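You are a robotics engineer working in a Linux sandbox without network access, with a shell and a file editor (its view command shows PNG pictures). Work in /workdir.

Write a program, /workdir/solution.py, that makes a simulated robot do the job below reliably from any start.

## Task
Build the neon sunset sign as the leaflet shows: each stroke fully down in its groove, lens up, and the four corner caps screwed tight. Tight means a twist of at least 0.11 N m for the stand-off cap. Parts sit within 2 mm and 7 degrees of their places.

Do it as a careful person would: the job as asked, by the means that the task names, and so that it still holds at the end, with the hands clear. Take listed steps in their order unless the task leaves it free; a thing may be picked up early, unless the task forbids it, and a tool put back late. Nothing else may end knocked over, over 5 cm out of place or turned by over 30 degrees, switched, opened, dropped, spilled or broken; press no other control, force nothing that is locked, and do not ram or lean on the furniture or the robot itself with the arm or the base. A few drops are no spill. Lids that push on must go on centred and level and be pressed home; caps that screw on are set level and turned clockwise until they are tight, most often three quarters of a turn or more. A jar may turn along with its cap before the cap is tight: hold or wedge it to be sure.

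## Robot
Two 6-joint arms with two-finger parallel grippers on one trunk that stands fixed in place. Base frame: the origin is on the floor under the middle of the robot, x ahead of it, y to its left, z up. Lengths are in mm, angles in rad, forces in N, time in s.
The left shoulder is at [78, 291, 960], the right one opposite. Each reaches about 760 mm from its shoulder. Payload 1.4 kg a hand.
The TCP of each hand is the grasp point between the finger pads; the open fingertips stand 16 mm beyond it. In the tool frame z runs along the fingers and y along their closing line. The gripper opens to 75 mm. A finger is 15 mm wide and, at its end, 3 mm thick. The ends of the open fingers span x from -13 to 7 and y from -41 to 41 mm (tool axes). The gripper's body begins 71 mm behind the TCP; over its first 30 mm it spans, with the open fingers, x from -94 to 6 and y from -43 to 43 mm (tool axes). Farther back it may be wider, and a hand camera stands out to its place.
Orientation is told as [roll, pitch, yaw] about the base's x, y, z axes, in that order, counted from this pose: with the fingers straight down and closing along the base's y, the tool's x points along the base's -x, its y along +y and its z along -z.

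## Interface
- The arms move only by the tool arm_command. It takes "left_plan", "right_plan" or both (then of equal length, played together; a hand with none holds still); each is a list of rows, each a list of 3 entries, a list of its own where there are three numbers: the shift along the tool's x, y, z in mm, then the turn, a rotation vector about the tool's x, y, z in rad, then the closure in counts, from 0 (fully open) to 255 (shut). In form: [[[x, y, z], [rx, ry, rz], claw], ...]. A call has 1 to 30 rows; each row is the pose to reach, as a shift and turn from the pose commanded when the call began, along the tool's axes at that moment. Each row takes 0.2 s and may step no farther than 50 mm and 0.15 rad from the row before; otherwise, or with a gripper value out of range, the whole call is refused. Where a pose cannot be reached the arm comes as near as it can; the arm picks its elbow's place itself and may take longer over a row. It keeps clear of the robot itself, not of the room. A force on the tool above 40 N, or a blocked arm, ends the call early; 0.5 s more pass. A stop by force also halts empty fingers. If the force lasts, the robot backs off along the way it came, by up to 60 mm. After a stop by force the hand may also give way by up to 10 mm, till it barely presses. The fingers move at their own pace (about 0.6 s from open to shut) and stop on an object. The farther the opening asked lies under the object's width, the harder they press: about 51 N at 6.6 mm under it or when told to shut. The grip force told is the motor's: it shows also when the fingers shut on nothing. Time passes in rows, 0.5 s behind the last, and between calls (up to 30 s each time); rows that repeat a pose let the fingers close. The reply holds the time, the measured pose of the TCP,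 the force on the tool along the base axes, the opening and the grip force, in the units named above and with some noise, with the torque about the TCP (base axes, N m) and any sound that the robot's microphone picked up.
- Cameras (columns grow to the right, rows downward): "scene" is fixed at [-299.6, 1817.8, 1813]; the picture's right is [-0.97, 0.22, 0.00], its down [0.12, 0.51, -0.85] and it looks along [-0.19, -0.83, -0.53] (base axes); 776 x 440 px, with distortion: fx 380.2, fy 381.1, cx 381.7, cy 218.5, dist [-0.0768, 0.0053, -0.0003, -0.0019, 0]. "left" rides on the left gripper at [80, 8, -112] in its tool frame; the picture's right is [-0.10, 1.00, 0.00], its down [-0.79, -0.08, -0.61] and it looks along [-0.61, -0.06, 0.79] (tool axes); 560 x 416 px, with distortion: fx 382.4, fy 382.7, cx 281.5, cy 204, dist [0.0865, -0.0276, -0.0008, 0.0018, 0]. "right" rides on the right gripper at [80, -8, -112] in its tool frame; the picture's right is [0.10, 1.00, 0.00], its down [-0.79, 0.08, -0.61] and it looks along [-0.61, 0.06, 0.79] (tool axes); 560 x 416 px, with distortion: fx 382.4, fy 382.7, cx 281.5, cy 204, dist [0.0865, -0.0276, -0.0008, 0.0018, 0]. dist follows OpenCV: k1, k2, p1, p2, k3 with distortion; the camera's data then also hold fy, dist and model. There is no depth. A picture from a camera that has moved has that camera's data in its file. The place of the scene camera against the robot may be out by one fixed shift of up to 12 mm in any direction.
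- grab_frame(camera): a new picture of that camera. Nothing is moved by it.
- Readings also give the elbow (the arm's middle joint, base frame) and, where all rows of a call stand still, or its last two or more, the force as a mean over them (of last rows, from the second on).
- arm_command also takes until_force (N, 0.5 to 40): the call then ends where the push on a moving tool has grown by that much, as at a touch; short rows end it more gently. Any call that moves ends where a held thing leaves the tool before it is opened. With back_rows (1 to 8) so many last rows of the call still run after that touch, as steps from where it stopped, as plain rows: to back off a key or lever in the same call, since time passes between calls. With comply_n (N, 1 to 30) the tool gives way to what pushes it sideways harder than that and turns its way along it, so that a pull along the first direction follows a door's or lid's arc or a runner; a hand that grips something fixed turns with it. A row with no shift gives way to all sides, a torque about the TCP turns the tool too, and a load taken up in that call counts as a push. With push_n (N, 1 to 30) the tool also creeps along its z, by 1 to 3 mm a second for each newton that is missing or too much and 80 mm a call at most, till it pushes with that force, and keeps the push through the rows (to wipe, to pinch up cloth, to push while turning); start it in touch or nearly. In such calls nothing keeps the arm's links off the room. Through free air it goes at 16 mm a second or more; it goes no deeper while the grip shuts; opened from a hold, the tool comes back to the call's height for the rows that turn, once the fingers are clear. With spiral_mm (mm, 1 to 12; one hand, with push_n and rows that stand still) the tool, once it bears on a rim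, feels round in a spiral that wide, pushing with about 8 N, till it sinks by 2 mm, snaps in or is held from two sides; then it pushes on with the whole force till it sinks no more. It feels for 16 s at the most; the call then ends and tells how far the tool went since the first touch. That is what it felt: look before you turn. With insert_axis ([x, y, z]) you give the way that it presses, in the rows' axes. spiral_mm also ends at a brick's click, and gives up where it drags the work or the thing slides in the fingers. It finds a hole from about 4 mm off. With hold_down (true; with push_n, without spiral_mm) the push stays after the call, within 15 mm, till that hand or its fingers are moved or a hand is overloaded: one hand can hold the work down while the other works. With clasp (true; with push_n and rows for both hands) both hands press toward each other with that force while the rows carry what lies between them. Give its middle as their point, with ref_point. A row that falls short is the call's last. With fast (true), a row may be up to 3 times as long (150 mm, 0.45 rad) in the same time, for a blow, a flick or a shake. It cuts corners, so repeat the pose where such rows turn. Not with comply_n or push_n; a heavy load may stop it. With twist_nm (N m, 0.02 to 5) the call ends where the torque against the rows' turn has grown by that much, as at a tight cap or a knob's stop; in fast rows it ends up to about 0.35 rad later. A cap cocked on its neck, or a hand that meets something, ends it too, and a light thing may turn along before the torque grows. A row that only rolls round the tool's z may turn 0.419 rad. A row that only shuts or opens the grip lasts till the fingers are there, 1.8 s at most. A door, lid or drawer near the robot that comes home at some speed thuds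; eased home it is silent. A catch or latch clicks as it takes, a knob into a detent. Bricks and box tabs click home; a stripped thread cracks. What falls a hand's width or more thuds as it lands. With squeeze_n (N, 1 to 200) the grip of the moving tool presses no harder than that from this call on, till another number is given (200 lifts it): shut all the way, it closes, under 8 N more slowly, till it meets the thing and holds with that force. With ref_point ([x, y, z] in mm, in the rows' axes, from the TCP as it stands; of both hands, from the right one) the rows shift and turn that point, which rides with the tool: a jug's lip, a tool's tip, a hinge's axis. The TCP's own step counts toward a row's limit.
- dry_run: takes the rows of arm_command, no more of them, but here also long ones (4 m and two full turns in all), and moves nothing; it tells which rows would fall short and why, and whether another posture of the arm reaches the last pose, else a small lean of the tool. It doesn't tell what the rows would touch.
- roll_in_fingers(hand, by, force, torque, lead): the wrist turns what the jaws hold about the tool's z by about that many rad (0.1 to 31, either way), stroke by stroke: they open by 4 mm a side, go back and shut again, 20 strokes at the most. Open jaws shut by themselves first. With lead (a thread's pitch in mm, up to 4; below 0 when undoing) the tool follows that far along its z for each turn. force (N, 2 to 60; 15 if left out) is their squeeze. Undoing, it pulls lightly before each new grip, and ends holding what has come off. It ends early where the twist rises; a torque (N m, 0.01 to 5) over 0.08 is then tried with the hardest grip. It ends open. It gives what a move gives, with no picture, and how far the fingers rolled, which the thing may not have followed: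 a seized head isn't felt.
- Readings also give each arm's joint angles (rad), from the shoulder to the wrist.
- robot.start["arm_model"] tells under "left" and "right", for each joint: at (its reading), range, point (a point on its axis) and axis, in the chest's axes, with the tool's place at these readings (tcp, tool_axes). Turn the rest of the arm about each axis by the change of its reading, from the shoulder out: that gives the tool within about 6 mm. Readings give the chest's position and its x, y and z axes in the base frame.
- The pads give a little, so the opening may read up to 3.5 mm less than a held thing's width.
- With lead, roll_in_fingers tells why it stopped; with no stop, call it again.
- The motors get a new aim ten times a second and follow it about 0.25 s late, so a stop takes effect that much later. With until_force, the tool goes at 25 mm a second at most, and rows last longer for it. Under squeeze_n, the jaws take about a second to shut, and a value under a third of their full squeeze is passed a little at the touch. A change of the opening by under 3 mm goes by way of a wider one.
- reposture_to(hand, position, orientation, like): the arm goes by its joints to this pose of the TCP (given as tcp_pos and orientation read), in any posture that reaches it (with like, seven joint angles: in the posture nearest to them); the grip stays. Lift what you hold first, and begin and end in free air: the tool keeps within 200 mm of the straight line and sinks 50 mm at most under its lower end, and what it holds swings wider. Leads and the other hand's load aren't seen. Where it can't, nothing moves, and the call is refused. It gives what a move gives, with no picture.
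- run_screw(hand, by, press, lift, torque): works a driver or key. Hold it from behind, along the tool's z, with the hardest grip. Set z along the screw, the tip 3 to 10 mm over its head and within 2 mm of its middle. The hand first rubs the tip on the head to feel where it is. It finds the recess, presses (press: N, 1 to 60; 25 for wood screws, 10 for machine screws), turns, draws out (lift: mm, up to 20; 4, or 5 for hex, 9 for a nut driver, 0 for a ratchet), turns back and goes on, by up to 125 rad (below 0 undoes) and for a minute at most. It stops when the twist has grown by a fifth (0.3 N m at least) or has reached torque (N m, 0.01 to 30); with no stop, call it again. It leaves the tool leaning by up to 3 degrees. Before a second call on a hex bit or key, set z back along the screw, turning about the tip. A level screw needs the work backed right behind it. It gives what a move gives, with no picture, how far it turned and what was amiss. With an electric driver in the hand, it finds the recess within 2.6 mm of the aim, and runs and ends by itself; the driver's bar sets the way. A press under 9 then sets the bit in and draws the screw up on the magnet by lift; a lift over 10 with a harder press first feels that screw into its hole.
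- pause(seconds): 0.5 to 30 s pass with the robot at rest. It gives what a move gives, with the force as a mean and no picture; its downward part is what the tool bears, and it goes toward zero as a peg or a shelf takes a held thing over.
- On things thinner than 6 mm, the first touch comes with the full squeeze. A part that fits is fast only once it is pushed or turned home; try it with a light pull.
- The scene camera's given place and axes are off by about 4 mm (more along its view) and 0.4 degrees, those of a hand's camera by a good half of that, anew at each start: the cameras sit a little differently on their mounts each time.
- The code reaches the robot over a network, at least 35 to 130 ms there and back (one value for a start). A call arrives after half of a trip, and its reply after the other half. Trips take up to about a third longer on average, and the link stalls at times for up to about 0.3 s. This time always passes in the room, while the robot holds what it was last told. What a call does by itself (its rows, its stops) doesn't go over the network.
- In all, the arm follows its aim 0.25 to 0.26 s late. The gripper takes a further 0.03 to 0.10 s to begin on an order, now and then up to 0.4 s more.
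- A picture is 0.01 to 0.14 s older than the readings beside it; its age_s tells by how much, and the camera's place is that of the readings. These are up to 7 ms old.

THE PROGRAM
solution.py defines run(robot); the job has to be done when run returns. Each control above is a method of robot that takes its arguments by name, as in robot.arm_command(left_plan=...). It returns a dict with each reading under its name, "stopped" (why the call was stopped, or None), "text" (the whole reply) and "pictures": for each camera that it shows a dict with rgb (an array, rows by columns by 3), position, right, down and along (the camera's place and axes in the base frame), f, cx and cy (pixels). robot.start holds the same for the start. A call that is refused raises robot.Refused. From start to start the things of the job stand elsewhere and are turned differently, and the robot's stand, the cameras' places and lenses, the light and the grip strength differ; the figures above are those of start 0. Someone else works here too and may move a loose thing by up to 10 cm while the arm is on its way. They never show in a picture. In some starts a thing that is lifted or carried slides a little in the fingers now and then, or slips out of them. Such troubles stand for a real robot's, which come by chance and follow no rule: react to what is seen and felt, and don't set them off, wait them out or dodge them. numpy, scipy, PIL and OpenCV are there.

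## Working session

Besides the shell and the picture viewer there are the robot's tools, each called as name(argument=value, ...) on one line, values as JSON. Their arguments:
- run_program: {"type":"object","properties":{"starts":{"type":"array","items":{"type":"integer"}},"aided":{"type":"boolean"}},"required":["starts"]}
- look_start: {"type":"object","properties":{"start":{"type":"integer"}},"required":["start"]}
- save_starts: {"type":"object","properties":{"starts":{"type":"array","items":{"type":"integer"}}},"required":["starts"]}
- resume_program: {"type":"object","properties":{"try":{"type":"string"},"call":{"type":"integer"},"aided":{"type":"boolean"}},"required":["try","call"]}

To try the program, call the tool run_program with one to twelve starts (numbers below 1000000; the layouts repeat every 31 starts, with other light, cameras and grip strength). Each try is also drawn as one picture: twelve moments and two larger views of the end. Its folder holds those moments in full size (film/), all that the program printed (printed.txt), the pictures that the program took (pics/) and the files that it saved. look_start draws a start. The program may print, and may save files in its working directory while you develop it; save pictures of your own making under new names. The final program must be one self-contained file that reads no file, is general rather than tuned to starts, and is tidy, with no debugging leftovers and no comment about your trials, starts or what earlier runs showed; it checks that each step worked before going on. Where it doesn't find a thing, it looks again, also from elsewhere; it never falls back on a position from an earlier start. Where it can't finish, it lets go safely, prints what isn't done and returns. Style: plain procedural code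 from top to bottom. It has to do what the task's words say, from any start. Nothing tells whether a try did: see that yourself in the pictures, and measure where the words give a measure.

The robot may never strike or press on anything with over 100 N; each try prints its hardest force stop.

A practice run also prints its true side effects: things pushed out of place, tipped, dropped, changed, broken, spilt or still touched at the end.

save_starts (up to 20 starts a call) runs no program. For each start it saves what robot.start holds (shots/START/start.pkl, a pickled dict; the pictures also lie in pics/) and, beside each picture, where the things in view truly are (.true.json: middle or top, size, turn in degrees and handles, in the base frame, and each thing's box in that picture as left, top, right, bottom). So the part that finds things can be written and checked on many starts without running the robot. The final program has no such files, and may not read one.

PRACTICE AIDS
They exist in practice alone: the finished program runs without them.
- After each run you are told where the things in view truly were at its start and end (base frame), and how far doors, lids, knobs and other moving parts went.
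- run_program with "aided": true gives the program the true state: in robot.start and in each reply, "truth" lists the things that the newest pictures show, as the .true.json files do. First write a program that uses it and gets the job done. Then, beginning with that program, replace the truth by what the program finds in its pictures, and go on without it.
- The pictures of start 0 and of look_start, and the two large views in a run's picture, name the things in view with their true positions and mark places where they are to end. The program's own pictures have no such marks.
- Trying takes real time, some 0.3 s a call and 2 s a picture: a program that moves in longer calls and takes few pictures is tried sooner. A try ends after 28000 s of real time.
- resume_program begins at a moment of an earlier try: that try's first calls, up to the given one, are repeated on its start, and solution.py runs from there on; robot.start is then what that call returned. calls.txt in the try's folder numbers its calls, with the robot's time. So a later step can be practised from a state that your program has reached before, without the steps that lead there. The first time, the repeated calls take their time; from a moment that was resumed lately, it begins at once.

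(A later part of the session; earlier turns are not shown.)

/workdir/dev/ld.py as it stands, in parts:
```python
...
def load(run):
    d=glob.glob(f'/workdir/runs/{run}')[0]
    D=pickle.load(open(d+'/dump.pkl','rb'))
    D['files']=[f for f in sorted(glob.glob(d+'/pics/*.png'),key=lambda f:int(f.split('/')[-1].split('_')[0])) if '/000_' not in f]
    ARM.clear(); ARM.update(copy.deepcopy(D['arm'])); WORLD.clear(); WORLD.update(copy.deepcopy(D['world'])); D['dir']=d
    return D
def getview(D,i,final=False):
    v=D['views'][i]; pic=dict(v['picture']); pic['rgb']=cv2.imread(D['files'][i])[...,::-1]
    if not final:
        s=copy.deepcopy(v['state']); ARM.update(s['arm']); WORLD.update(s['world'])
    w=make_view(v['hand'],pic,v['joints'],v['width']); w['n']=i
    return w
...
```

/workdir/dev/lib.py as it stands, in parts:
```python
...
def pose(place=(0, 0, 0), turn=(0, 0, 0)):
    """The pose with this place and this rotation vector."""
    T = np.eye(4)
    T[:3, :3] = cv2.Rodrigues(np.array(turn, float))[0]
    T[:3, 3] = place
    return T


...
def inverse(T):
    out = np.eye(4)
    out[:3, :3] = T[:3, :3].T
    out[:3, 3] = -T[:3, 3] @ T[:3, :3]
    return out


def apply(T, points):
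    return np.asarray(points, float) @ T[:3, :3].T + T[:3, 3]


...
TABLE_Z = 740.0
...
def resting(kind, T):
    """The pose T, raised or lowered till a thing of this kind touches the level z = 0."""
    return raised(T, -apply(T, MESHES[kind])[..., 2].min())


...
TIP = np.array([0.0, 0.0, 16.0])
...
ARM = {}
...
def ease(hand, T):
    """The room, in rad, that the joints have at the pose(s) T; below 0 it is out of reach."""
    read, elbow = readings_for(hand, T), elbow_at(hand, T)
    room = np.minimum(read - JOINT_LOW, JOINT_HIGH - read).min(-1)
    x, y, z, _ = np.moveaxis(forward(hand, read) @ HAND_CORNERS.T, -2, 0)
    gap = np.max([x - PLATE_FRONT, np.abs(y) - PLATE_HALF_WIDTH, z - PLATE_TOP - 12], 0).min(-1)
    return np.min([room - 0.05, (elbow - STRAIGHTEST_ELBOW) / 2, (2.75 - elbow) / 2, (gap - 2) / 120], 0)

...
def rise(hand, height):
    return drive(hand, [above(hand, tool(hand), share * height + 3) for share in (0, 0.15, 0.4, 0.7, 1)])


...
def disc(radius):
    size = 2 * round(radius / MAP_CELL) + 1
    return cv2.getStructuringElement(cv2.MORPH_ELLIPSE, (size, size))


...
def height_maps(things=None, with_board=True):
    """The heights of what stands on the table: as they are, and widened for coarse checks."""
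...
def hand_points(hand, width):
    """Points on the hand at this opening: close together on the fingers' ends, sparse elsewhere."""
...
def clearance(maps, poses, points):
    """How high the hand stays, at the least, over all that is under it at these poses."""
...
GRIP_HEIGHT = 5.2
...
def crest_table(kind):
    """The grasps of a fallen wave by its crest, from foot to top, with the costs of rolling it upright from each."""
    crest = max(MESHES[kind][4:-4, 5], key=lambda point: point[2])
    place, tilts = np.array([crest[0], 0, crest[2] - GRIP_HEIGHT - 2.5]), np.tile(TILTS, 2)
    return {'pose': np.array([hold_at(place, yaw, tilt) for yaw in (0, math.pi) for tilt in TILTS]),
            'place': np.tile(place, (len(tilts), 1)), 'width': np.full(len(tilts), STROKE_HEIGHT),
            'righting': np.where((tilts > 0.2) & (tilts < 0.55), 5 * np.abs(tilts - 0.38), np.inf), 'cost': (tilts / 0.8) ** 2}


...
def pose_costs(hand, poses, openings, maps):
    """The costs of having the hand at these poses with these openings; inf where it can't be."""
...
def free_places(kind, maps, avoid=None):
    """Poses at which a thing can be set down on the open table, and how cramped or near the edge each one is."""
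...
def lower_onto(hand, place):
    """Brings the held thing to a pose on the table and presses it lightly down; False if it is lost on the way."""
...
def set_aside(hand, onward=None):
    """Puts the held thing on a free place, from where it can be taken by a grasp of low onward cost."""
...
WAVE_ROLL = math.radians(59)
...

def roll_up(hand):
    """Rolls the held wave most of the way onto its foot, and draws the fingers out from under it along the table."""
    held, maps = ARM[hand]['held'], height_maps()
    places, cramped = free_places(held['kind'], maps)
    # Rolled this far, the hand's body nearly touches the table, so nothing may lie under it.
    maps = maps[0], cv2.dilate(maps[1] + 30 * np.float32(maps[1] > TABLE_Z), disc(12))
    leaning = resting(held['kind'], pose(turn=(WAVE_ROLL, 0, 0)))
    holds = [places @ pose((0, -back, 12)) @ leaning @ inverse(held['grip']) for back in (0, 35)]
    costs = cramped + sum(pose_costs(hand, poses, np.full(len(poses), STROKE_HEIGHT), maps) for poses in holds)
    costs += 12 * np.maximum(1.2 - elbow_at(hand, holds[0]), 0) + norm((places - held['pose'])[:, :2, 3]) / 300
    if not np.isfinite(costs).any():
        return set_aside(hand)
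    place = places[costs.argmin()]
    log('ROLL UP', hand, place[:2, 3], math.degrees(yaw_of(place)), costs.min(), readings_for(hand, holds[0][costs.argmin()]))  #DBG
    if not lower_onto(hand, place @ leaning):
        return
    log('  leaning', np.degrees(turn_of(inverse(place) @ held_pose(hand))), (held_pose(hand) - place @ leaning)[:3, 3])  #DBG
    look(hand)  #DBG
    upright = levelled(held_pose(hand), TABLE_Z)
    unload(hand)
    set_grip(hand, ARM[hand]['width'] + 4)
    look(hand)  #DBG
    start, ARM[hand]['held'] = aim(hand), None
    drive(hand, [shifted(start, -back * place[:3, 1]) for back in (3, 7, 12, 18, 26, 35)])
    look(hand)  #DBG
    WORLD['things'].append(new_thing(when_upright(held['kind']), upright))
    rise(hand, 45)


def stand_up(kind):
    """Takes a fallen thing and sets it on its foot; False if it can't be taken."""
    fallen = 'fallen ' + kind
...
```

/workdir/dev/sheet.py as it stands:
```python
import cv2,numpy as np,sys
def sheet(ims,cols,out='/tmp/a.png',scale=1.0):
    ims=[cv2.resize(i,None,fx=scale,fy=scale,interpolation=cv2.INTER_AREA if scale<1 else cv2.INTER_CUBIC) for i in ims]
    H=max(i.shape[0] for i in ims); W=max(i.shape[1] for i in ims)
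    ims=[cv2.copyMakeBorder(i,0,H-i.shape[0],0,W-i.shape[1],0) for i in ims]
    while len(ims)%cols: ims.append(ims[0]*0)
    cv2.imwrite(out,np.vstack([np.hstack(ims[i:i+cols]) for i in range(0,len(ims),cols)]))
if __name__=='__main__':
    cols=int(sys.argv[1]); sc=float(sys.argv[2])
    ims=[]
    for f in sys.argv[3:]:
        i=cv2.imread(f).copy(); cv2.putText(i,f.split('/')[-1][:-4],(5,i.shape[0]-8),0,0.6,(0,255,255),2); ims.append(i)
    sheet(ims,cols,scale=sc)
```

run_program(starts=[22,19], aided=true)

```text
start 22: the program ran to its end; ended at 375 s after 233 calls; force stops 0; side effects: none; picture: runs/041_start22/film.png
truly, at the start (base frame, mm): grooved backboard middle [464.0, 0.0, 760.0], turned -84.0 degrees; neon sun middle [517.0, 374.0, 748.0], turned -97.0 degrees; neon ray middle [342.0, 220.0, 748.0], turned -178.0 degrees; neon ray middle [641.0, 232.0, 748.0], turned 0.0 degrees; neon ray middle [239.0, -78.0, 748.0], turned -53.0 degrees; neon ray middle [299.0, -228.0, 748.0], turned 46.0 degrees; neon ray middle [281.0, -309.0, 748.0], turned -96.0 degrees; neon hull middle [687.0, -366.0, 748.0], turned -28.0 degrees; neon mainsail middle [488.0, 266.0, 748.0], turned 14.0 degrees; long neon wave middle [354.0, 302.0, 748.0], turned -6.0 degrees; long neon wave middle [575.0, -309.0, 748.0], turned 49.0 degrees; long neon wave middle [602.0, 429.0, 748.0], turned 35.0 degrees; short neon wave middle [377.0, -322.0, 748.0], turned -12.0 degrees; neon gull middle [481.0, -343.0, 748.0], turned 58.0 degrees; neon gull middle [436.0, 407.0, 748.0], turned -36.0 degrees; stand-off cap middle [296.0, 241.0, 747.0], turned 179.0 degrees
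truly, at the end (base frame, mm): grooved backboard middle [464.0, 0.0, 760.0], turned -84.0 degrees; neon sun middle [517.0, 374.0, 748.0], turned -97.0 degrees; neon ray middle [299.0, -228.0, 748.0], turned 46.0 degrees; neon ray middle [281.0, -309.0, 748.0], turned -96.0 degrees; neon hull middle [687.0, -366.0, 748.0], turned -28.0 degrees; neon mainsail middle [488.0, 266.0, 748.0], turned 14.0 degrees; neon jib middle [267.0, -386.0, 748.0], turned -111.0 degrees; long neon wave middle [354.0, 302.0, 748.0], turned -6.0 degrees; long neon wave middle [542.0, -301.0, 747.0], turned -80.0 degrees; long neon wave middle [602.0, 429.0, 748.0], turned 35.0 degrees; short neon wave middle [423.0, -275.0, 746.0], turned 140.0 degrees; neon gull middle [481.0, -343.0, 748.0], turned 58.0 degrees; neon gull middle [436.0, 407.0, 748.0], turned -36.0 degrees; stand-off cap middle [342.0, -246.0, 747.0], turned -9.0 degrees; stand-off cap middle [460.0, -226.0, 747.0], turned -141.0 degrees; folded teal t-shirt middle [422.0, 647.0, 771.0], turned -89.0 degrees
Setting a fallen long wave upright.
Setting a fallen long wave upright.
Setting a fallen short wave upright.
Setting a fallen short wave upright.
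Not done: stroke 1 (sun), stroke 2 (ray), stroke 3 (ray), stroke 4 (ray), stroke 5 (ray), stroke 6 (ray), stroke 7 (hull), stroke 8 (mainsail), stroke 9 (jib), stroke 10 (long wave), stroke 11 (long wave), stroke 12 (long wave), stroke 13 (short wave), stroke 14 (short wave), stroke 15 (gull), stroke 16 (gull), cap 1, cap 2, cap 3, cap 4

start 19: the program ran to its end; ended at 327 s after 198 calls; force stops 0; side effects: none; picture: runs/041_start19/film.png
truly, at the start (base frame, mm): grooved backboard middle [535.0, -59.0, 760.0], turned -179.0 degrees; neon sun middle [610.0, 417.0, 748.0], turned -34.0 degrees; neon ray middle [432.0, 369.0, 748.0], turned -3.0 degrees; neon ray middle [339.0, 464.0, 748.0], turned 57.0 degrees; neon ray middle [328.0, -416.0, 748.0], turned -131.0 degrees; neon ray middle [414.0, -415.0, 748.0], turned -1.0 degrees; neon hull middle [669.0, -386.0, 748.0], turned -98.0 degrees; neon mainsail middle [632.0, 125.0, 748.0], turned 8.0 degrees; neon jib middle [567.0, -355.0, 748.0], turned 115.0 degrees; long neon wave middle [520.0, 176.0, 748.0], turned -119.0 degrees; long neon wave middle [479.0, -375.0, 748.0], turned 90.0 degrees; long neon wave middle [399.0, 280.0, 748.0], turned 18.0 degrees; short neon wave middle [422.0, -246.0, 748.0], turned 75.0 degrees; short neon wave middle [568.0, 299.0, 748.0], turned -85.0 degrees; neon gull middle [363.0, -280.0, 748.0], turned 22.0 degrees; neon gull middle [378.0, 203.0, 748.0], turned -159.0 degrees
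truly, at the end (base frame, mm): grooved backboard middle [535.0, -59.0, 760.0], turned -179.0 degrees; neon sun middle [610.0, 417.0, 748.0], turned -34.0 degrees; neon ray middle [432.0, 369.0, 748.0], turned -3.0 degrees; neon ray middle [339.0, 464.0, 748.0], turned 57.0 degrees; neon ray middle [328.0, -416.0, 748.0], turned -131.0 degrees; neon ray middle [793.0, -210.0, 748.0], turned -44.0 degrees; neon ray middle [414.0, -415.0, 748.0], turned -1.0 degrees; neon hull middle [669.0, -386.0, 748.0], turned -98.0 degrees; neon mainsail middle [632.0, 125.0, 748.0], turned 8.0 degrees; neon jib middle [567.0, -355.0, 748.0], turned 115.0 degrees; long neon wave middle [520.0, 176.0, 748.0], turned -119.0 degrees; long neon wave middle [489.0, 303.0, 747.0], turned 80.0 degrees; long neon wave middle [399.0, 280.0, 748.0], turned 18.0 degrees; short neon wave middle [466.0, -347.0, 748.0], turned 40.0 degrees; short neon wave middle [568.0, 299.0, 748.0], turned -85.0 degrees; neon gull middle [363.0, -280.0, 748.0], turned 22.0 degrees
Setting a fallen long wave upright.
Setting a fallen long wave upright.
Not done: stroke 1 (sun), stroke 2 (ray), stroke 3 (ray), stroke 4 (ray), stroke 5 (ray), stroke 6 (ray), stroke 7 (hull), stroke 8 (mainsail), stroke 9 (jib), stroke 10 (long wave), stroke 11 (long wave), stroke 12 (long wave), stroke 13 (short wave), stroke 14 (short wave), stroke 15 (gull), stroke 16 (gull), cap 1, cap 2, cap 3, cap 4
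```

```bash
cd /workdir/dev; for s in 22 19; do echo == $s; grep -v "settle\|calm\|  board\|shown\|refit\|grip (" ../runs/041_start$s/log.txt | sed -n '/PLAN/,$p' | cut -c1-230 | head -90; done
```

```text
== 22
[128 c82 v33] PLAN long wave ('right', 0.6, [567.0, -306.0, 740.0], 'tilt', 22, 'skew', 0, '')
[143 c85 v34]   rival 1.24
[146 c88 v35]   rival 1.18
[157 c96 v35] closed 6.6 49.9 level 740.16 miss [-1.06, -0.71, -0.22]
[157 c97 v36] TIPPING right
[157 c97 v36] ROLL UP right [556.0, -320.0] -20.0 1.24 [-0.4, 1.0, 1.69, -0.28, 0.53, 0.3]
[165 c100 v37] DOWN long wave [0.33, 0.48, 0.38]
[165 c100 v37]   leaning [59.35, 0.26, -0.87] [0.33, 0.48, 0.38]
[172 c107 v40] SEARCH long wave [556.33, -319.52, 740.0]
[177 c110 v41]   take_in long wave [('fallen long wave', [553.0, -329.0, 740.0], 0.86)]
[177 c110 v41] FOUND True fallen long wave [553.44, -329.14, 740.0] ('long neon wave', [562.0, -334.0, 747.0], -18.0, 90, [735.0, 760.0])
[184 c113 v42]   fallen [0.22, 1.12] ('long neon wave', [562.0, -334.0, 747.0], -18.0, 90, [735.0, 760.0])
[184 c113 v42] PLAN fallen long wave ('right', 0.5, [554.0, -331.0, 740.0], 'tilt', 22, 'skew', 0, '')
[203 c125 v44] closed 13.9 49.9 level 741.19 miss [0.47, 0.09, -0.01]
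[211 c130 v46] DOWN fallen long wave [0.74, 0.38, 1.36]
[216 c133 v46] STOOD True
[216 c133 v46] SEARCH long wave [532.74, -295.62, 740.0]
[223 c136 v47]   take_in long wave [('fallen long wave', [532.0, -300.0, 740.0], 0.91)]
[223 c136 v47] FOUND True fallen long wave [532.26, -299.76, 740.0] [532.74, -295.62, 740.0] 99.78 ('long neon wave', [542.0, -303.0, 747.0], -81.0, 90, [735.0, 760.0])
[230 c141 v48]   fallen [0.23, 1.14] ('long neon wave', [542.0, -303.0, 747.0], -81.0, 90, [735.0, 760.0])
[230 c141 v48] PLAN fallen long wave ('right', 0.5, [532.0, -301.0, 740.0], 'tilt', 22, 'skew', 0, '')
[245 c151 v50] closed 14.6 49.9 level 740.39 miss [-0.29, -0.07, 1.01]
[252 c156 v52] DOWN fallen long wave [0.79, 0.23, -0.74]
[257 c159 v52] STOOD True
[257 c159 v52] SEARCH long wave [532.79, -295.77, 740.0]
[263 c162 v53]   take_in long wave [('fallen long wave', [532.0, -297.0, 740.0], 0.91)]
[263 c162 v53] FOUND True fallen long wave [531.72, -297.28, 740.0] [532.79, -295.77, 740.0] 100.02 ('long neon wave', [542.0, -301.0, 747.0], -80.0, 90, [735.0, 760.0])
[263 c162 v53] PLAN short wave ('right', 0.8, [369.0, -318.0, 740.0], 'tilt', 22, 'skew', 0, '')
[272 c168 v55]   rival 1.11
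[275 c170 v55] closed 7.1 49.7 level 740.59 miss [-0.47, -0.58, -0.03]
[275 c171 v56] TIPPING right
[282 c174 v57] DOWN short wave [-0.62, 0.6, -0.07]
[287 c177 v57] SEARCH short wave [411.38, -295.4, 740.0]
[291 c179 v58]   take_in short wave [('short wave', [410.0, -296.0, 740.0], 0.91)]
[291 c179 v58] FOUND True short wave [410.28, -295.81, 740.0] ('short neon wave', [419.0, -298.0, 748.0], -100.0, 0, [740.0, 755.0])
[291 c179 v58] PLAN short wave ('right', 0.5, [410.0, -296.0, 740.0], 'tilt', 22, 'skew', 0, '')
[300 c185 v60] closed 7.1 50.2 level 740.66 miss [0.63, -1.14, 0.11]
[300 c186 v61] TIPPING right
[300 c186 v61] ROLL UP right [340.0, -320.0] 0.0 3.26 [-0.54, 1.02, 1.62, 1.35, 1.13, 1.94]
[307 c189 v62] DOWN short wave [0.37, -0.18, -0.72]
[307 c189 v62]   leaning [58.99, -0.01, 0.08] [0.37, -0.18, -0.72]
[314 c196 v65] SEARCH short wave [340.37, -320.18, 740.0]
[320 c198 v66]   take_in short wave [('fallen short wave', [342.0, -331.0, 740.0], 0.96)]
[320 c198 v66] FOUND True fallen short wave [341.67, -330.7, 740.0] ('short neon wave', [350.0, -333.0, 746.0], -176.0, 90, [736.0, 757.0])
[324 c200 v67]   fallen [0.26, 1.13] ('short neon wave', [350.0, -333.0, 746.0], -176.0, 90, [736.0, 757.0])
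[324 c200 v67] PLAN fallen short wave ('right', 0.8, [342.0, -333.0, 740.0], 'tilt', 22, 'skew', 0, '')
[334 c206 v69] closed 14.1 50.1 level 741.55 miss [0.14, -0.19, 0.91]
[340 c210 v71] DOWN fallen short wave [-0.73, -0.12, 0.68]
[344 c213 v71] STOOD True
[344 c213 v71] SEARCH short wave [411.27, -272.12, 740.0]
[347 c215 v72]   take_in short wave [('fallen short wave', [411.0, -273.0, 740.0], 0.98)]
[347 c215 v72] FOUND True fallen short wave [411.43, -273.44, 740.0] [411.27, -272.12, 740.0] 140.08 ('short neon wave', [421.0, -276.0, 746.0], 140.0, 90, [736.0, 757.0])
[350 c217 v73]   fallen [0.22, 1.03] ('short neon wave', [421.0, -276.0, 746.0], 140.0, 90, [736.0, 757.0])
[350 c217 v73] PLAN fallen short wave ('right', 0.6, [412.0, -274.0, 741.0], 'tilt', 22, 'skew', 0, '')
[360 c223 v75] closed 14.5 49.8 level 741.65 miss [-0.38, -1.01, -0.11]
[365 c227 v77] DOWN fallen short wave [0.88, 0.31, 0.19]
[370 c230 v77] STOOD True
[370 c230 v77] SEARCH short wave [412.88, -271.69, 740.0]
[373 c232 v78]   take_in short wave [('fallen short wave', [413.0, -272.0, 740.0], 0.98)]
[373 c232 v78] FOUND True fallen short wave [412.54, -272.49, 740.0] [412.88, -271.69, 740.0] 140.08 ('short neon wave', [423.0, -275.0, 746.0], 140.0, 90, [736.0, 757.0])
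== 19
[158 c97 v33] PLAN long wave ('right', 0.5, [473.0, -374.0, 740.0], 'tilt', 22, 'skew', 0, '')
[170 c99 v34]   rival 1.21
[173 c101 v35]   rival 1.19
[181 c107 v35] closed 7.1 52.6 level 740.21 miss [0.16, -0.78, -1.29]
[181 c108 v36] TIPPING right
[181 c108 v36] ROLL UP right [340.0, 328.0] -40.0 5.03 [1.18, 1.16, 1.3, -0.32, 1.43, -1.78]
[194 c113 v37] DOWN long wave [-0.86, 0.55, -1.38]
[194 c113 v37]   leaning [58.99, -0.15, 0.04] [-0.86, 0.55, -1.38]
[204 c123 v40] SEARCH long wave [339.12, 328.58, 740.0]
[213 c127 v41]   take_in long wave [('fallen long wave', [332.0, 316.0, 740.0], 0.91), ('long wave', [394.0, 282.0, 740.0], 0.67), ('long wave', [515.0, 178.0, 740.0], 0.79)]
[213 c127 v41] FOUND True fallen long wave [331.87, 315.71, 740.0] ('long neon wave', [338.0, 313.0, 747.0], -37.0, 90, [735.0, 760.0])
[216 c129 v42]   fallen [0.25, 1.16] ('long neon wave', [338.0, 313.0, 747.0], -37.0, 90, [735.0, 760.0])
[216 c129 v42] PLAN fallen long wave ('left', 0.8, [332.0, 316.0, 741.0], 'tilt', 22, 'skew', 0, '')
[221 c131 v43]   rival 1.26
[227 c135 v44] closed 14.0 52.8 level 743.05 miss [-0.4, 0.33, -0.27]
[234 c139 v46] DOWN fallen long wave [-2.01, -0.18, 1.39]
[239 c142 v46] STOOD True
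[239 c142 v46] SEARCH long wave [481.99, 303.82, 740.0]
[243 c144 v47]   take_in long wave [('fallen long wave', [482.0, 306.0, 740.0], 0.91), ('long wave', [514.0, 179.0, 740.0], 0.68)]
[243 c144 v47] FOUND True fallen long wave [482.34, 306.47, 740.0] [481.99, 303.82, 740.0] -100.0 ('long neon wave', [489.0, 303.0, 747.0], 80.0, 90, [735.0, 760.0])
[246 c146 v48]   fallen [0.22, 1.17] ('long neon wave', [489.0, 303.0, 747.0], 80.0, 90, [735.0, 760.0])
[246 c146 v48] PLAN fallen long wave ('left', 0.5, [483.0, 307.0, 740.0], 'tilt', 22, 'skew', 0, '')
[260 c156 v50] closed 14.2 53.0 level 742.12 miss [-1.17, -0.02, -1.76]
[260 c157 v51] SLID
[265 c160 v52] DOWN fallen long wave [-1.73, -0.39, 1.59]
[270 c163 v52] STOOD True
[270 c163 v52] SEARCH long wave [482.27, 303.61, 740.0]
[274 c165 v53]   take_in long wave [('fallen long wave', [483.0, 306.0, 740.0], 0.9), ('long wave', [514.0, 179.0, 740.0], 0.76)]
[274 c165 v53] FOUND True fallen long wave [482.88, 306.37, 740.0] [482.27, 303.61, 740.0] -99.75 ('long neon wave', [489.0, 303.0, 747.0], 80.0, 90, [735.0, 760.0])
[274 c165 v53] PLAN short wave ('right', 0.5, [416.0, -240.0, 740.0], 'tilt', 22, 'skew', 0, '')
[288 c173 v55] closed 7.1 52.8 level 740.79 miss [-0.39, -0.92, 0.09]
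[288 c174 v56] TIPPING right
[294 c177 v57] DOWN short wave [-1.18, -0.41, 0.09]
[298 c180 v57] SEARCH short wave [458.82, -344.41, 740.0]
[302 c182 v58]   take_in short wave [('short wave', [458.0, -344.0, 740.0], 0.89)]
[302 c182 v58] FOUND True short wave [458.29, -343.57, 740.0] ('short neon wave', [465.0, -347.0, 748.0], 40.0, 0, [740.0, 755.0])
[302 c182 v58] PLAN short wave ('right', 0.5, [458.0, -344.0, 740.0], 'tilt', 22, 'skew', 0, '')
[308 c186 v60]   rival 1.14
[311 c188 v60] closed 7.1 53.3 level 740.18 miss [-0.27, -0.21, 1.37]
[311 c189 v61] TIPPING right
[316 c192 v62] DOWN short wave [-0.04, 0.28, -0.26]
[320 c195 v62] SEARCH short wave [459.96, -343.72, 740.0]
[324 c197 v63]   take_in short wave [('short wave', [458.0, -344.0, 740.0], 0.9)]
[324 c197 v63] FOUND True short wave [458.36, -344.4, 740.0] ('short neon wave', [466.0, -347.0, 748.0], 40.0, 0, [740.0, 755.0])
```

```bash
cd /workdir/dev; cat > t35.py <<'E'
import ld,lib
from lib import *
np.set_printoptions(suppress=True,precision=1,linewidth=200)
for run,i,hand in (('041_start22',45,'right'),('041_start22',70,'right'),('041_start19',45,'left')):
    D=ld.load(run); v=ld.getview(D,i)
    held, maps = ARM[hand]['held'], height_maps()
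    places, cramped = free_places(held['kind'], maps)
    leaning = resting(held['kind'], pose(turn=(WAVE_ROLL, 0, 0)))
    poses=places @ pose((0,0,12)) @ leaning @ inverse(held['grip'])
    ok=ease(hand,poses)>0
    fine,coarse=hand_points(hand,15)
    T=pose((0,0,0))@leaning@inverse(held['grip'])
    print(held['kind'],len(places),ok.sum(),'fine',apply(T,fine)[:,2].min(),'coarse',apply(T,coarse)[:,2].min(), apply(T,TIP), T[:3,2],T[:3,0])
    for name,m in (('plain',maps),('tall',(maps[0],maps[1]+30*np.float32(maps[1]>TABLE_Z))),('tallwide',(maps[0], cv2.dilate(maps[1] + 30 * np.float32(maps[1] > TABLE_Z), disc(12)))),('15wide',(maps[0], cv2.dilate(maps[1] + 12 * np.float32(maps[1] > TABLE_Z), disc(6))))):
        print(name,(clearance(m,poses[ok],(fine,coarse))>1).sum(), [np.isfinite(pose_costs(hand,places @ pose((0,-b,12)) @ leaning @ inverse(held['grip']),np.full(len(poses),15.),m)).sum() for b in (0,35)])
E
python t35.py
```

```text
fallen long wave 1044 178 fine 0.14189929577812066 coarse 7.990193168870215 [-17.3  -8.4  11.1] [-0.4  0.8 -0.5] [ 0.9  0.3 -0.2]
plain 103 [np.int64(103), np.int64(81)]
tall 2 [np.int64(2), np.int64(4)]
tallwide 0 [np.int64(0), np.int64(0)]
15wide 15 [np.int64(15), np.int64(14)]
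fallen short wave 1459 197 fine -1.3423302105172787 coarse 7.092355837245652 [-12.8  -5.9   9.6] [-0.4  0.8 -0.5] [ 0.9  0.3 -0.2]
plain 122 [np.int64(122), np.int64(84)]
tall 22 [np.int64(22), np.int64(6)]
tallwide 8 [np.int64(8), np.int64(1)]
15wide 39 [np.int64(39), np.int64(19)]
fallen long wave 664 140 fine 0.24176218149524686 coarse 8.895446439500423 [-18.2  -8.7  11.2] [-0.4  0.8 -0.5] [ 0.9  0.3 -0.2]
plain 126 [np.int64(126), np.int64(78)]
tall 10 [np.int64(10), np.int64(9)]
tallwide 0 [np.int64(0), np.int64(1)]
15wide 18 [np.int64(18), np.int64(13)]
```

```bash
cd /workdir/dev; python - <<'E'
def sub(f,a,b,n=1):
    s=open(f).read(); assert s.count(a)==n,(f,a,s.count(a)); open(f,'w').write(s.replace(a,b))
sub('src/p7_c_board.py',"cv2.dilate(maps[1] + 30 * np.float32(maps[1] > TABLE_Z), disc(12))","cv2.dilate(maps[1] + 15 * np.float32(maps[1] > TABLE_Z), disc(6))")
sub('src/p7_c_board.py',"""    if not np.isfinite(costs).any():
        return set_aside(hand)
""","""    if not np.isfinite(costs).any():
        set_aside(hand)
        return False
""")
sub('src/p7_c_board.py',"""    if not lower_onto(hand, place @ leaning):
        return
""","""    if not lower_onto(hand, place @ leaning):
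        return True
""")
sub('src/p7_c_board.py',"""    rise(hand, 45)


def stand_up""","""    rise(hand, 45)
    return True


def stand_up""")
sub('src/p7_c_board.py',"""        roll_up(hand)
        return True
""","""        return roll_up(hand)
""")
sub('src/p7_c_board.py',"Rolls the held wave most of the way onto its foot, and draws the fingers out from under it along the table.","Rolls the held wave most of the way onto its foot and draws the fingers from under it; False without room for that.")
sub('src/p5_plan.py',"crest[2] - GRIP_HEIGHT - 2.5","crest[2] - GRIP_HEIGHT - 2.3")
E
./mk.sh x_wave.py; python - <<'E'
import ld,lib
from lib import *
lib.lower_onto=lambda *a:False
lib.set_aside=lambda *a:print('none')
for run,i,hand in (('041_start22',45,'right'),('041_start22',70,'right'),('041_start19',45,'left'),('041_start19',56,'right'),('041_start22',56,'right')):
    D=ld.load(run); v=ld.getview(D,i); roll_up(hand)
E
```

```text
ROLL UP right [532.0, -296.0] -100.0 2.19 [0.07, 0.8, 2.45, -1.21, 1.42, -1.37]
ROLL UP right [364.0, -392.0] 160.0 1.81 [0.19, 0.85, 1.9, 0.54, 2.65, 0.49]
ROLL UP left [436.0, 232.0] 160.0 2.02 [-0.23, 1.07, 1.4, 0.87, 0.48, -0.39]
none
none
```

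run_program(starts=[22,28], aided=true)

```text
start 22: the program ran to its end; ended at 351 s after 224 calls; force stops 0; side effects: none; picture: runs/042_start22/film.png
truly, at the start (base frame, mm): grooved backboard middle [464.0, 0.0, 760.0], turned -84.0 degrees; neon sun middle [517.0, 374.0, 748.0], turned -97.0 degrees; neon ray middle [342.0, 220.0, 748.0], turned -178.0 degrees; neon ray middle [641.0, 232.0, 748.0], turned 0.0 degrees; neon ray middle [239.0, -78.0, 748.0], turned -53.0 degrees; neon ray middle [299.0, -228.0, 748.0], turned 46.0 degrees; neon ray middle [281.0, -309.0, 748.0], turned -96.0 degrees; neon hull middle [687.0, -366.0, 748.0], turned -28.0 degrees; neon mainsail middle [488.0, 266.0, 748.0], turned 14.0 degrees; long neon wave middle [354.0, 302.0, 748.0], turned -6.0 degrees; long neon wave middle [575.0, -309.0, 748.0], turned 49.0 degrees; long neon wave middle [602.0, 429.0, 748.0], turned 35.0 degrees; short neon wave middle [377.0, -322.0, 748.0], turned -12.0 degrees; neon gull middle [481.0, -343.0, 748.0], turned 58.0 degrees; neon gull middle [436.0, 407.0, 748.0], turned -36.0 degrees; stand-off cap middle [296.0, 241.0, 747.0], turned 179.0 degrees
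truly, at the end (base frame, mm): grooved backboard middle [464.0, 0.0, 760.0], turned -84.0 degrees; neon sun middle [517.0, 374.0, 748.0], turned -97.0 degrees; neon ray middle [299.0, -228.0, 748.0], turned 46.0 degrees; neon ray middle [281.0, -309.0, 748.0], turned -96.0 degrees; neon hull middle [687.0, -366.0, 748.0], turned -28.0 degrees; neon mainsail middle [488.0, 266.0, 748.0], turned 14.0 degrees; neon jib middle [267.0, -386.0, 748.0], turned -111.0 degrees; long neon wave middle [354.0, 302.0, 748.0], turned -6.0 degrees; long neon wave middle [541.0, -301.0, 747.0], turned -81.0 degrees; long neon wave middle [602.0, 429.0, 748.0], turned 35.0 degrees; short neon wave middle [371.0, -399.0, 746.0], turned -21.0 degrees; neon gull middle [481.0, -343.0, 748.0], turned 58.0 degrees; neon gull middle [436.0, 407.0, 748.0], turned -36.0 degrees; stand-off cap middle [342.0, -246.0, 747.0], turned -9.0 degrees; stand-off cap middle [460.0, -226.0, 747.0], turned -141.0 degrees; folded teal t-shirt middle [422.0, 647.0, 771.0], turned -89.0 degrees
Setting a fallen long wave upright.
Setting a fallen long wave upright.
The short wave is not seen where it was.
Setting a fallen short wave upright.
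Setting a fallen short wave upright.
Not done: stroke 1 (sun), stroke 2 (ray), stroke 3 (ray), stroke 4 (ray), stroke 5 (ray), stroke 6 (ray), stroke 7 (hull), stroke 8 (mainsail), stroke 9 (jib), stroke 10 (long wave), stroke 11 (long wave), stroke 12 (long wave), stroke 13 (short wave), stroke 14 (short wave), stroke 15 (gull), stroke 16 (gull), cap 1, cap 2, cap 3, cap 4

start 28: the program ran to its end; ended at 380 s after 245 calls; force stops 0; side effects: none; picture: runs/042_start28/film.png
truly, at the start (base frame, mm): grooved backboard middle [530.0, 40.0, 760.0], turned -90.0 degrees; neon sun middle [710.0, 409.0, 748.0], turned 9.0 degrees; neon ray middle [336.0, 373.0, 748.0], turned 107.0 degrees; neon ray middle [343.0, 271.0, 748.0], turned 141.0 degrees; neon ray middle [751.0, -169.0, 748.0], turned -96.0 degrees; neon ray middle [444.0, -238.0, 748.0], turned 6.0 degrees; neon ray middle [684.0, 60.0, 748.0], turned -84.0 degrees; neon hull middle [712.0, -261.0, 748.0], turned -119.0 degrees; neon mainsail middle [620.0, 271.0, 748.0], turned -57.0 degrees; neon jib middle [582.0, -188.0, 748.0], turned -20.0 degrees; long neon wave middle [530.0, 381.0, 748.0], turned -167.0 degrees; long neon wave middle [368.0, -192.0, 748.0], turned 4.0 degrees; long neon wave middle [479.0, 286.0, 748.0], turned -145.0 degrees; short neon wave middle [404.0, -344.0, 748.0], turned 48.0 degrees; short neon wave middle [549.0, 448.0, 748.0], turned 157.0 degrees; neon gull middle [525.0, -283.0, 748.0], turned 92.0 degrees
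truly, at the end (base frame, mm): grooved backboard middle [530.0, 40.0, 760.0], turned -90.0 degrees; neon sun middle [710.0, 409.0, 748.0], turned 9.0 degrees; neon ray middle [751.0, -169.0, 748.0], turned -96.0 degrees; neon ray middle [444.0, -238.0, 748.0], turned 6.0 degrees; neon ray middle [684.0, 60.0, 748.0], turned -84.0 degrees; neon hull middle [712.0, -261.0, 748.0], turned -119.0 degrees; neon mainsail middle [620.0, 271.0, 748.0], turned -57.0 degrees; neon jib middle [582.0, -188.0, 748.0], turned -20.0 degrees; long neon wave middle [455.0, 422.0, 748.0], turned -173.0 degrees; long neon wave middle [368.0, -192.0, 748.0], turned 4.0 degrees; long neon wave middle [518.0, 300.0, 748.0], turned 93.0 degrees; short neon wave middle [404.0, -344.0, 748.0], turned 48.0 degrees; short neon wave middle [359.0, -136.0, 746.0], turned 15.0 degrees; neon gull middle [525.0, -283.0, 748.0], turned 92.0 degrees; stand-off cap middle [329.0, -260.0, 747.0], turned 92.0 degrees
The long wave is not seen where it was.
Setting a fallen long wave upright.
Setting a fallen long wave upright.
Setting a fallen short wave upright.
Setting a fallen short wave upright.
Not done: stroke 1 (sun), stroke 2 (ray), stroke 3 (ray), stroke 4 (ray), stroke 5 (ray), stroke 6 (ray), stroke 7 (hull), stroke 8 (mainsail), stroke 9 (jib), stroke 10 (long wave), stroke 11 (long wave), stroke 12 (long wave), stroke 13 (short wave), stroke 14 (short wave), stroke 15 (gull), stroke 16 (gull), cap 1, cap 2, cap 3, cap 4
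```

```bash
cd /workdir/dev; for s in 22 28; do echo == $s; grep -v "settle\|calm\|  board\|shown\|refit\|grip (\|rival\|SEARCH\|take_in" ../runs/042_start$s/log.txt | sed -n '/PLAN/,$p' | cut -c1-230 | head -90; done
```

```text
== 22
[128 c82 v33] PLAN long wave ('right', 0.6, [567.0, -305.0, 740.0], 'tilt', 22, 'skew', 0, '')
[149 c91 v35] closed 6.9 49.4 level 740.23 miss [-0.44, -0.89, -0.29]
[149 c92 v36] TIPPING right
[149 c92 v36] ROLL UP right [532.0, -272.0] 0.0 1.44 [-0.31, 1.11, 1.36, 0.45, 0.41, -0.25]
[158 c96 v37] DOWN long wave [1.3, -0.26, 0.24]
[158 c96 v37]   leaning [59.26, 0.2, -0.44] [1.3, -0.26, 0.24]
[175 c109 v41] FOUND True fallen long wave [533.46, -282.15, 740.0] ('long neon wave', [543.0, -286.0, 747.0], 3.0, 90, [735.0, 760.0])
[184 c114 v42]   fallen [0.27, 1.14] ('long neon wave', [543.0, -286.0, 747.0], 3.0, 90, [735.0, 760.0])
[184 c114 v42] PLAN fallen long wave ('right', 0.5, [535.0, -283.0, 740.0], 'tilt', 22, 'skew', 0, '')
[195 c120 v44] closed 14.1 50.2 level 741.08 miss [-0.1, -0.71, 0.12]
[204 c125 v46] DOWN fallen long wave [-1.39, 0.29, 0.86]
[209 c128 v46] STOOD False
[216 c131 v47] FOUND True fallen long wave [530.26, -297.93, 740.0] [530.61, -295.71, 740.0] 99.91 ('long neon wave', [540.0, -302.0, 747.0], -80.0, 90, [735.0, 760.0])
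[223 c136 v48]   fallen [0.26, 1.13] ('long neon wave', [540.0, -302.0, 747.0], -80.0, 90, [735.0, 760.0])
[223 c136 v48] PLAN fallen long wave ('right', 0.5, [530.0, -299.0, 740.0], 'tilt', 22, 'skew', 0, '')
[237 c145 v50] closed 14.1 49.5 level 741.34 miss [-0.0, 0.36, 0.22]
[243 c150 v52] DOWN fallen long wave [0.17, -0.48, 0.74]
[248 c153 v52] STOOD False
[255 c156 v53] FOUND True fallen long wave [531.33, -298.2, 740.0] [532.17, -296.48, 740.0] 100.24 ('long neon wave', [541.0, -301.0, 747.0], -81.0, 90, [735.0, 760.0])
[255 c156 v53] PLAN short wave ('right', 0.8, [370.0, -319.0, 740.0], 'tilt', 22, 'skew', 0, '')
[264 c162 v55] PLAN short wave ('right', 1.6, [322.0, -390.0, 740.0], 'tilt', 22, 'skew', 0, '')
[272 c168 v57] closed 7.1 49.8 level 740.63 miss [0.49, -0.26, 0.05]
[272 c169 v58] TIPPING right
[272 c169 v58] ROLL UP right [364.0, -344.0] 0.0 1.42 [-0.66, 0.96, 1.75, 0.98, 0.49, -1.07]
[278 c172 v59] DOWN short wave [0.41, -0.68, 0.07]
[278 c172 v59]   leaning [59.28, 0.29, -0.49] [0.41, -0.68, 0.07]
[288 c181 v63] FOUND True fallen short wave [362.55, -352.08, 740.0] ('short neon wave', [371.0, -355.0, 746.0], -4.0, 90, [736.0, 756.0])
[292 c183 v64]   fallen [0.29, 1.12] ('short neon wave', [371.0, -355.0, 746.0], -4.0, 90, [736.0, 756.0])
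[292 c183 v64] PLAN fallen short wave ('right', 0.7, [363.0, -354.0, 741.0], 'tilt', 22, 'skew', 0, '')
[303 c189 v66] closed 14.1 49.4 level 741.59 miss [1.42, -0.78, 0.12]
[303 c190 v67] ROLL UP right [364.0, -392.0] 160.0 1.72 [0.19, 0.86, 1.89, 0.57, 2.65, 0.51]
[308 c193 v68] DOWN fallen short wave [0.63, -0.26, 0.3]
[308 c193 v68]   leaning [59.05, 0.05, 0.17] [0.63, -0.26, 0.3]
[316 c200 v71] STOOD True
[319 c202 v72] FOUND True fallen short wave [362.77, -398.11, 740.0] [364.63, -392.26, 740.0] 160.16 ('short neon wave', [371.0, -400.0, 746.0], -21.0, 90, [736.0, 756.0])
[323 c204 v73]   fallen [0.26, 1.04] ('short neon wave', [371.0, -400.0, 746.0], -21.0, 90, [736.0, 756.0])
[323 c204 v73] PLAN fallen short wave ('right', 0.7, [363.0, -399.0, 741.0], 'tilt', 22, 'skew', 0, '')
[333 c210 v75] closed 14.4 50.0 level 741.78 miss [0.78, 0.09, 0.38]
[333 c211 v76] ROLL UP right [364.0, -392.0] 160.0 1.62 [0.19, 0.86, 1.89, 0.56, 2.65, 0.51]
[339 c214 v77] DOWN fallen short wave [0.49, 0.21, 0.7]
[339 c214 v77]   leaning [59.09, -0.12, 0.32] [0.49, 0.21, 0.7]
[346 c221 v80] STOOD True
[349 c223 v81] FOUND True fallen short wave [363.28, -397.41, 740.0] [364.49, -391.79, 740.0] 160.2 ('short neon wave', [371.0, -399.0, 746.0], -21.0, 90, [736.0, 756.0])
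== 28
[135 c88 v33] PLAN long wave ('left', 0.5, [533.0, 385.0, 740.0], 'tilt', 22, 'skew', 0, '')
[146 c90 v34] PLAN long wave ('left', 0.5, [482.0, 289.0, 740.0], 'tilt', 22, 'skew', 0, '')
[155 c96 v36] closed 7.0 54.2 level 739.77 miss [-0.27, -0.97, -0.17]
[155 c97 v37] TIPPING left
[163 c100 v38] DOWN long wave [-3.06, -0.2, -0.02]
[171 c105 v39] FOUND True long wave [480.19, 301.74, 740.0] ('long neon wave', [476.0, 300.0, 748.0], 80.0, 0, [740.0, 755.0])
[171 c105 v39] PLAN long wave ('left', 0.5, [480.0, 302.0, 740.0], 'tilt', 22, 'skew', 0, '')
[181 c111 v41] closed 6.4 53.7 level 740.53 miss [0.05, 0.53, -0.45]
[181 c112 v42] TIPPING left
[181 c112 v42] ROLL UP left [508.0, 256.0] 180.0 1.36 [-0.27, 0.96, 1.6, 0.35, 0.65, 0.44]
[188 c115 v43] DOWN long wave [-2.02, 0.4, 0.81]
[188 c115 v43]   leaning [59.39, -0.14, 0.24] [-2.02, 0.4, 0.81]
[200 c125 v47] FOUND True fallen long wave [505.71, 270.21, 740.0] ('long neon wave', [502.0, 267.0, 747.0], 178.0, 90, [735.0, 760.0])
[205 c127 v48]   fallen [0.26, 1.16] ('long neon wave', [502.0, 267.0, 747.0], 178.0, 90, [735.0, 760.0])
[205 c127 v48] PLAN fallen long wave ('left', 0.5, [507.0, 271.0, 740.0], 'tilt', 22, 'skew', 0, '')
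[216 c134 v50] closed 14.4 54.1 level 740.22 miss [1.3, -0.56, 2.2]
[216 c135 v51] ROLL UP left [532.0, 304.0] -80.0 2.56 [-0.07, 0.8, 2.48, -1.16, 1.26, -1.46]
[223 c138 v52] DOWN fallen long wave [2.18, 0.08, 0.74]
[223 c138 v52]   leaning [59.86, -0.14, -0.04] [2.18, 0.08, 0.74]
[230 c145 v55] STOOD True
[237 c148 v56] FOUND True fallen long wave [536.37, 305.3, 740.0] [534.18, 304.08, 740.0] -80.1 ('long neon wave', [533.0, 302.0, 747.0], 96.0, 90, [735.0, 760.0])
[244 c153 v57]   fallen [0.22, 1.17] ('long neon wave', [533.0, 302.0, 747.0], 96.0, 90, [735.0, 760.0])
[244 c153 v57] PLAN fallen long wave ('left', 0.5, [537.0, 307.0, 740.0], 'tilt', 22, 'skew', 0, '')
[258 c162 v59] closed 14.3 53.8 level 740.22 miss [-0.47, -0.82, -0.9]
[258 c163 v60] ROLL UP left [532.0, 304.0] -80.0 2.53 [-0.07, 0.79, 2.49, -1.18, 1.26, -1.46]
[264 c166 v61] DOWN fallen long wave [1.7, 0.38, 0.98]
[264 c166 v61]   leaning [60.08, -0.34, 0.22] [1.7, 0.38, 0.98]
[271 c173 v64] STOOD True
[278 c176 v65] FOUND True long wave [522.3, 303.45, 740.0] [533.7, 304.38, 740.0] -79.98 ('long neon wave', [518.0, 300.0, 748.0], 93.0, 0, [740.0, 755.0])
[278 c176 v65] PLAN short wave ('left', 0.5, [553.0, 450.0, 740.0], 'tilt', 22, 'skew', 0, '')
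[289 c184 v67] closed 7.0 54.7 level 740.52 miss [0.83, 0.08, 1.33]
[289 c185 v68] TIPPING left
[289 c185 v68] ROLL UP left [436.0, 256.0] 160.0 2.06 [-0.28, 1.02, 1.49, 0.9, 0.63, -0.17]
[295 c188 v69] DOWN short wave [-0.84, 0.3, 1.49]
[295 c188 v69]   leaning [59.22, -0.58, 0.26] [-0.84, 0.3, 1.49]
[308 c199 v73] FOUND True fallen short wave [440.14, 269.45, 740.0] ('short neon wave', [436.0, 266.0, 746.0], 157.0, 90, [736.0, 756.0])
[312 c201 v74]   fallen [0.22, 1.09] ('short neon wave', [436.0, 266.0, 746.0], 157.0, 90, [736.0, 756.0])
[312 c201 v74] PLAN fallen short wave ('left', 0.6, [441.0, 271.0, 740.0], 'tilt', 22, 'skew', 0, '')
[322 c207 v76] closed 14.2 54.1 level 741.29 miss [-0.25, -0.47, -0.08]
[322 c208 v77] ROLL UP left [364.0, -128.0] -140.0 3.8 [0.88, 0.84, 2.24, -0.96, 1.17, -1.5]
[329 c211 v78] DOWN fallen short wave [1.2, -1.58, 0.43]
[329 c211 v78]   leaning [59.48, -0.05, -0.17] [1.2, -1.58, 0.43]
[336 c218 v81] STOOD True
[346 c222 v82] FOUND True fallen short wave [365.96, -132.47, 740.0] [365.2, -129.58, 740.0] -140.16 ('short neon wave', [359.0, -136.0, 746.0], 38.0, 90, [736.0, 756.0])
[350 c224 v83]   fallen [0.27, 1.09] ('short neon wave', [359.0, -136.0, 746.0], 38.0, 90, [736.0, 756.0])
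[350 c224 v83] PLAN fallen short wave ('right', 0.6, [367.0, -132.0, 741.0], 'tilt', 22, 'skew', 0, '')
[361 c231 v85] closed 14.4 53.9 level 741.38 miss [0.2, 0.75, 1.19]
[361 c232 v86] ROLL UP right [364.0, -128.0] -160.0 3.1 [0.94, 0.97, 1.63, 0.84, 2.59, 0.49]
[367 c235 v87] DOWN fallen short wave [0.04, 0.17, 0.68]
[367 c235 v87]   leaning [59.12, -0.32, 0.19] [0.04, 0.17, 0.68]
[374 c242 v90] STOOD True
[377 c244 v91] FOUND True fallen short wave [366.27, -132.81, 740.0] [364.04, -127.83, 740.0] -159.99 ('short neon wave', [359.0, -136.0, 746.0], 15.0, 90, [736.0, 756.0])
```

```bash
cd /workdir/dev; python -c "
from ld import *
ims=[]
for run,idx in (('042_start22',[68,69,70,71]),('042_start28',[52,53,54,55,61,62,63,64,78,79,80,81])):
    D=load(run)
    for i in idx:
        im=cv2.imread(D['files'][i])[40:250,140:420]; im=cv2.resize(im,None,fx=1.25,fy=1.25,interpolation=cv2.INTER_CUBIC); im=(255*(im/255.)**0.7).astype(np.uint8)
        cv2.putText(im,'v%d'%i,(5,im.shape[0]-8),0,0.7,(0,255,255),2); ims.append(im)
sheet(ims,4,scale=1.0)
for tag,r,a in D['trace']:
    if 221<r['t']<231 or 262<r['t']<272 or 327<r['t']<337: print(r['t'],r['left_tcp_pos'],r['left_force'],r['left_width'],a['left'][:3,3].round(1))
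"
```

```text
221.2 [501.0, 323.8, 759.8] [-0.1, -0.9, 0.6] 14.4 [503.7 323.2 760.2]
222.9 [505.6, 323.1, 751.5] [-2.1, 0.0, 4.5] 14.4 [499.6 322.  739.2]
224.9 [506.0, 323.3, 751.9] [0.1, 0.0, -0.1] 14.4 [502.4 322.9 746.8]
225.9 [506.6, 323.4, 753.6] [-0.4, 0.3, -0.4] 18.3 [502.4 322.9 746.8]
227.8 [472.0, 316.2, 753.6] [1.2, 1.3, 0.8] 18.3 [467.4 316.9 746.6]
229.5 [474.9, 315.8, 801.2] [0.8, 0.9, -4.3] 18.3 [472.8 316.2 801.6]
262.5 [499.1, 323.2, 761.6] [-0.6, -0.5, 0.6] 14.3 [501.2 322.3 761.7]
264.2 [502.5, 322.8, 752.9] [-2.2, -0.1, 3.2] 14.3 [496.5 321.2 740.3]
266.3 [503.2, 323.5, 753.2] [0.0, -0.8, 0.3] 14.3 [499.4 322.6 748.2]
267.5 [503.4, 323.4, 753.5] [0.0, 0.4, 0.3] 17.8 [499.4 322.6 748.2]
269.4 [469.5, 317.7, 753.4] [1.9, 1.0, 1.2] 17.9 [464.3 316.6 748. ]
271.0 [471.6, 318.1, 801.3] [1.4, 0.2, -3.4] 17.9 [470.3 317.7 801.4]
327.7 [358.5, -98.6, 763.4] [-0.6, 0.5, 1.3] 14.2 [ 359.6 -100.7  764.2]
329.4 [360.8, -102.2, 755.3] [-0.8, 0.9, 3.4] 14.2 [356.4 -97.4 742.4]
331.5 [361.3, -102.0, 755.6] [-0.2, 0.0, 0.4] 14.2 [358.7 -99.6 750.1]
332.8 [362.3, -103.1, 758.7] [0.0, 0.3, -0.5] 18.2 [358.7 -99.6 750.1]
334.7 [340.6, -78.0, 756.5] [1.5, -1.7, -0.8] 18.2 [336.  -72.3 749.5]
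336.4 [341.1, -79.1, 802.7] [0.8, -1.2, -4.1] 18.6 [341.3 -77.8 804.6]
```

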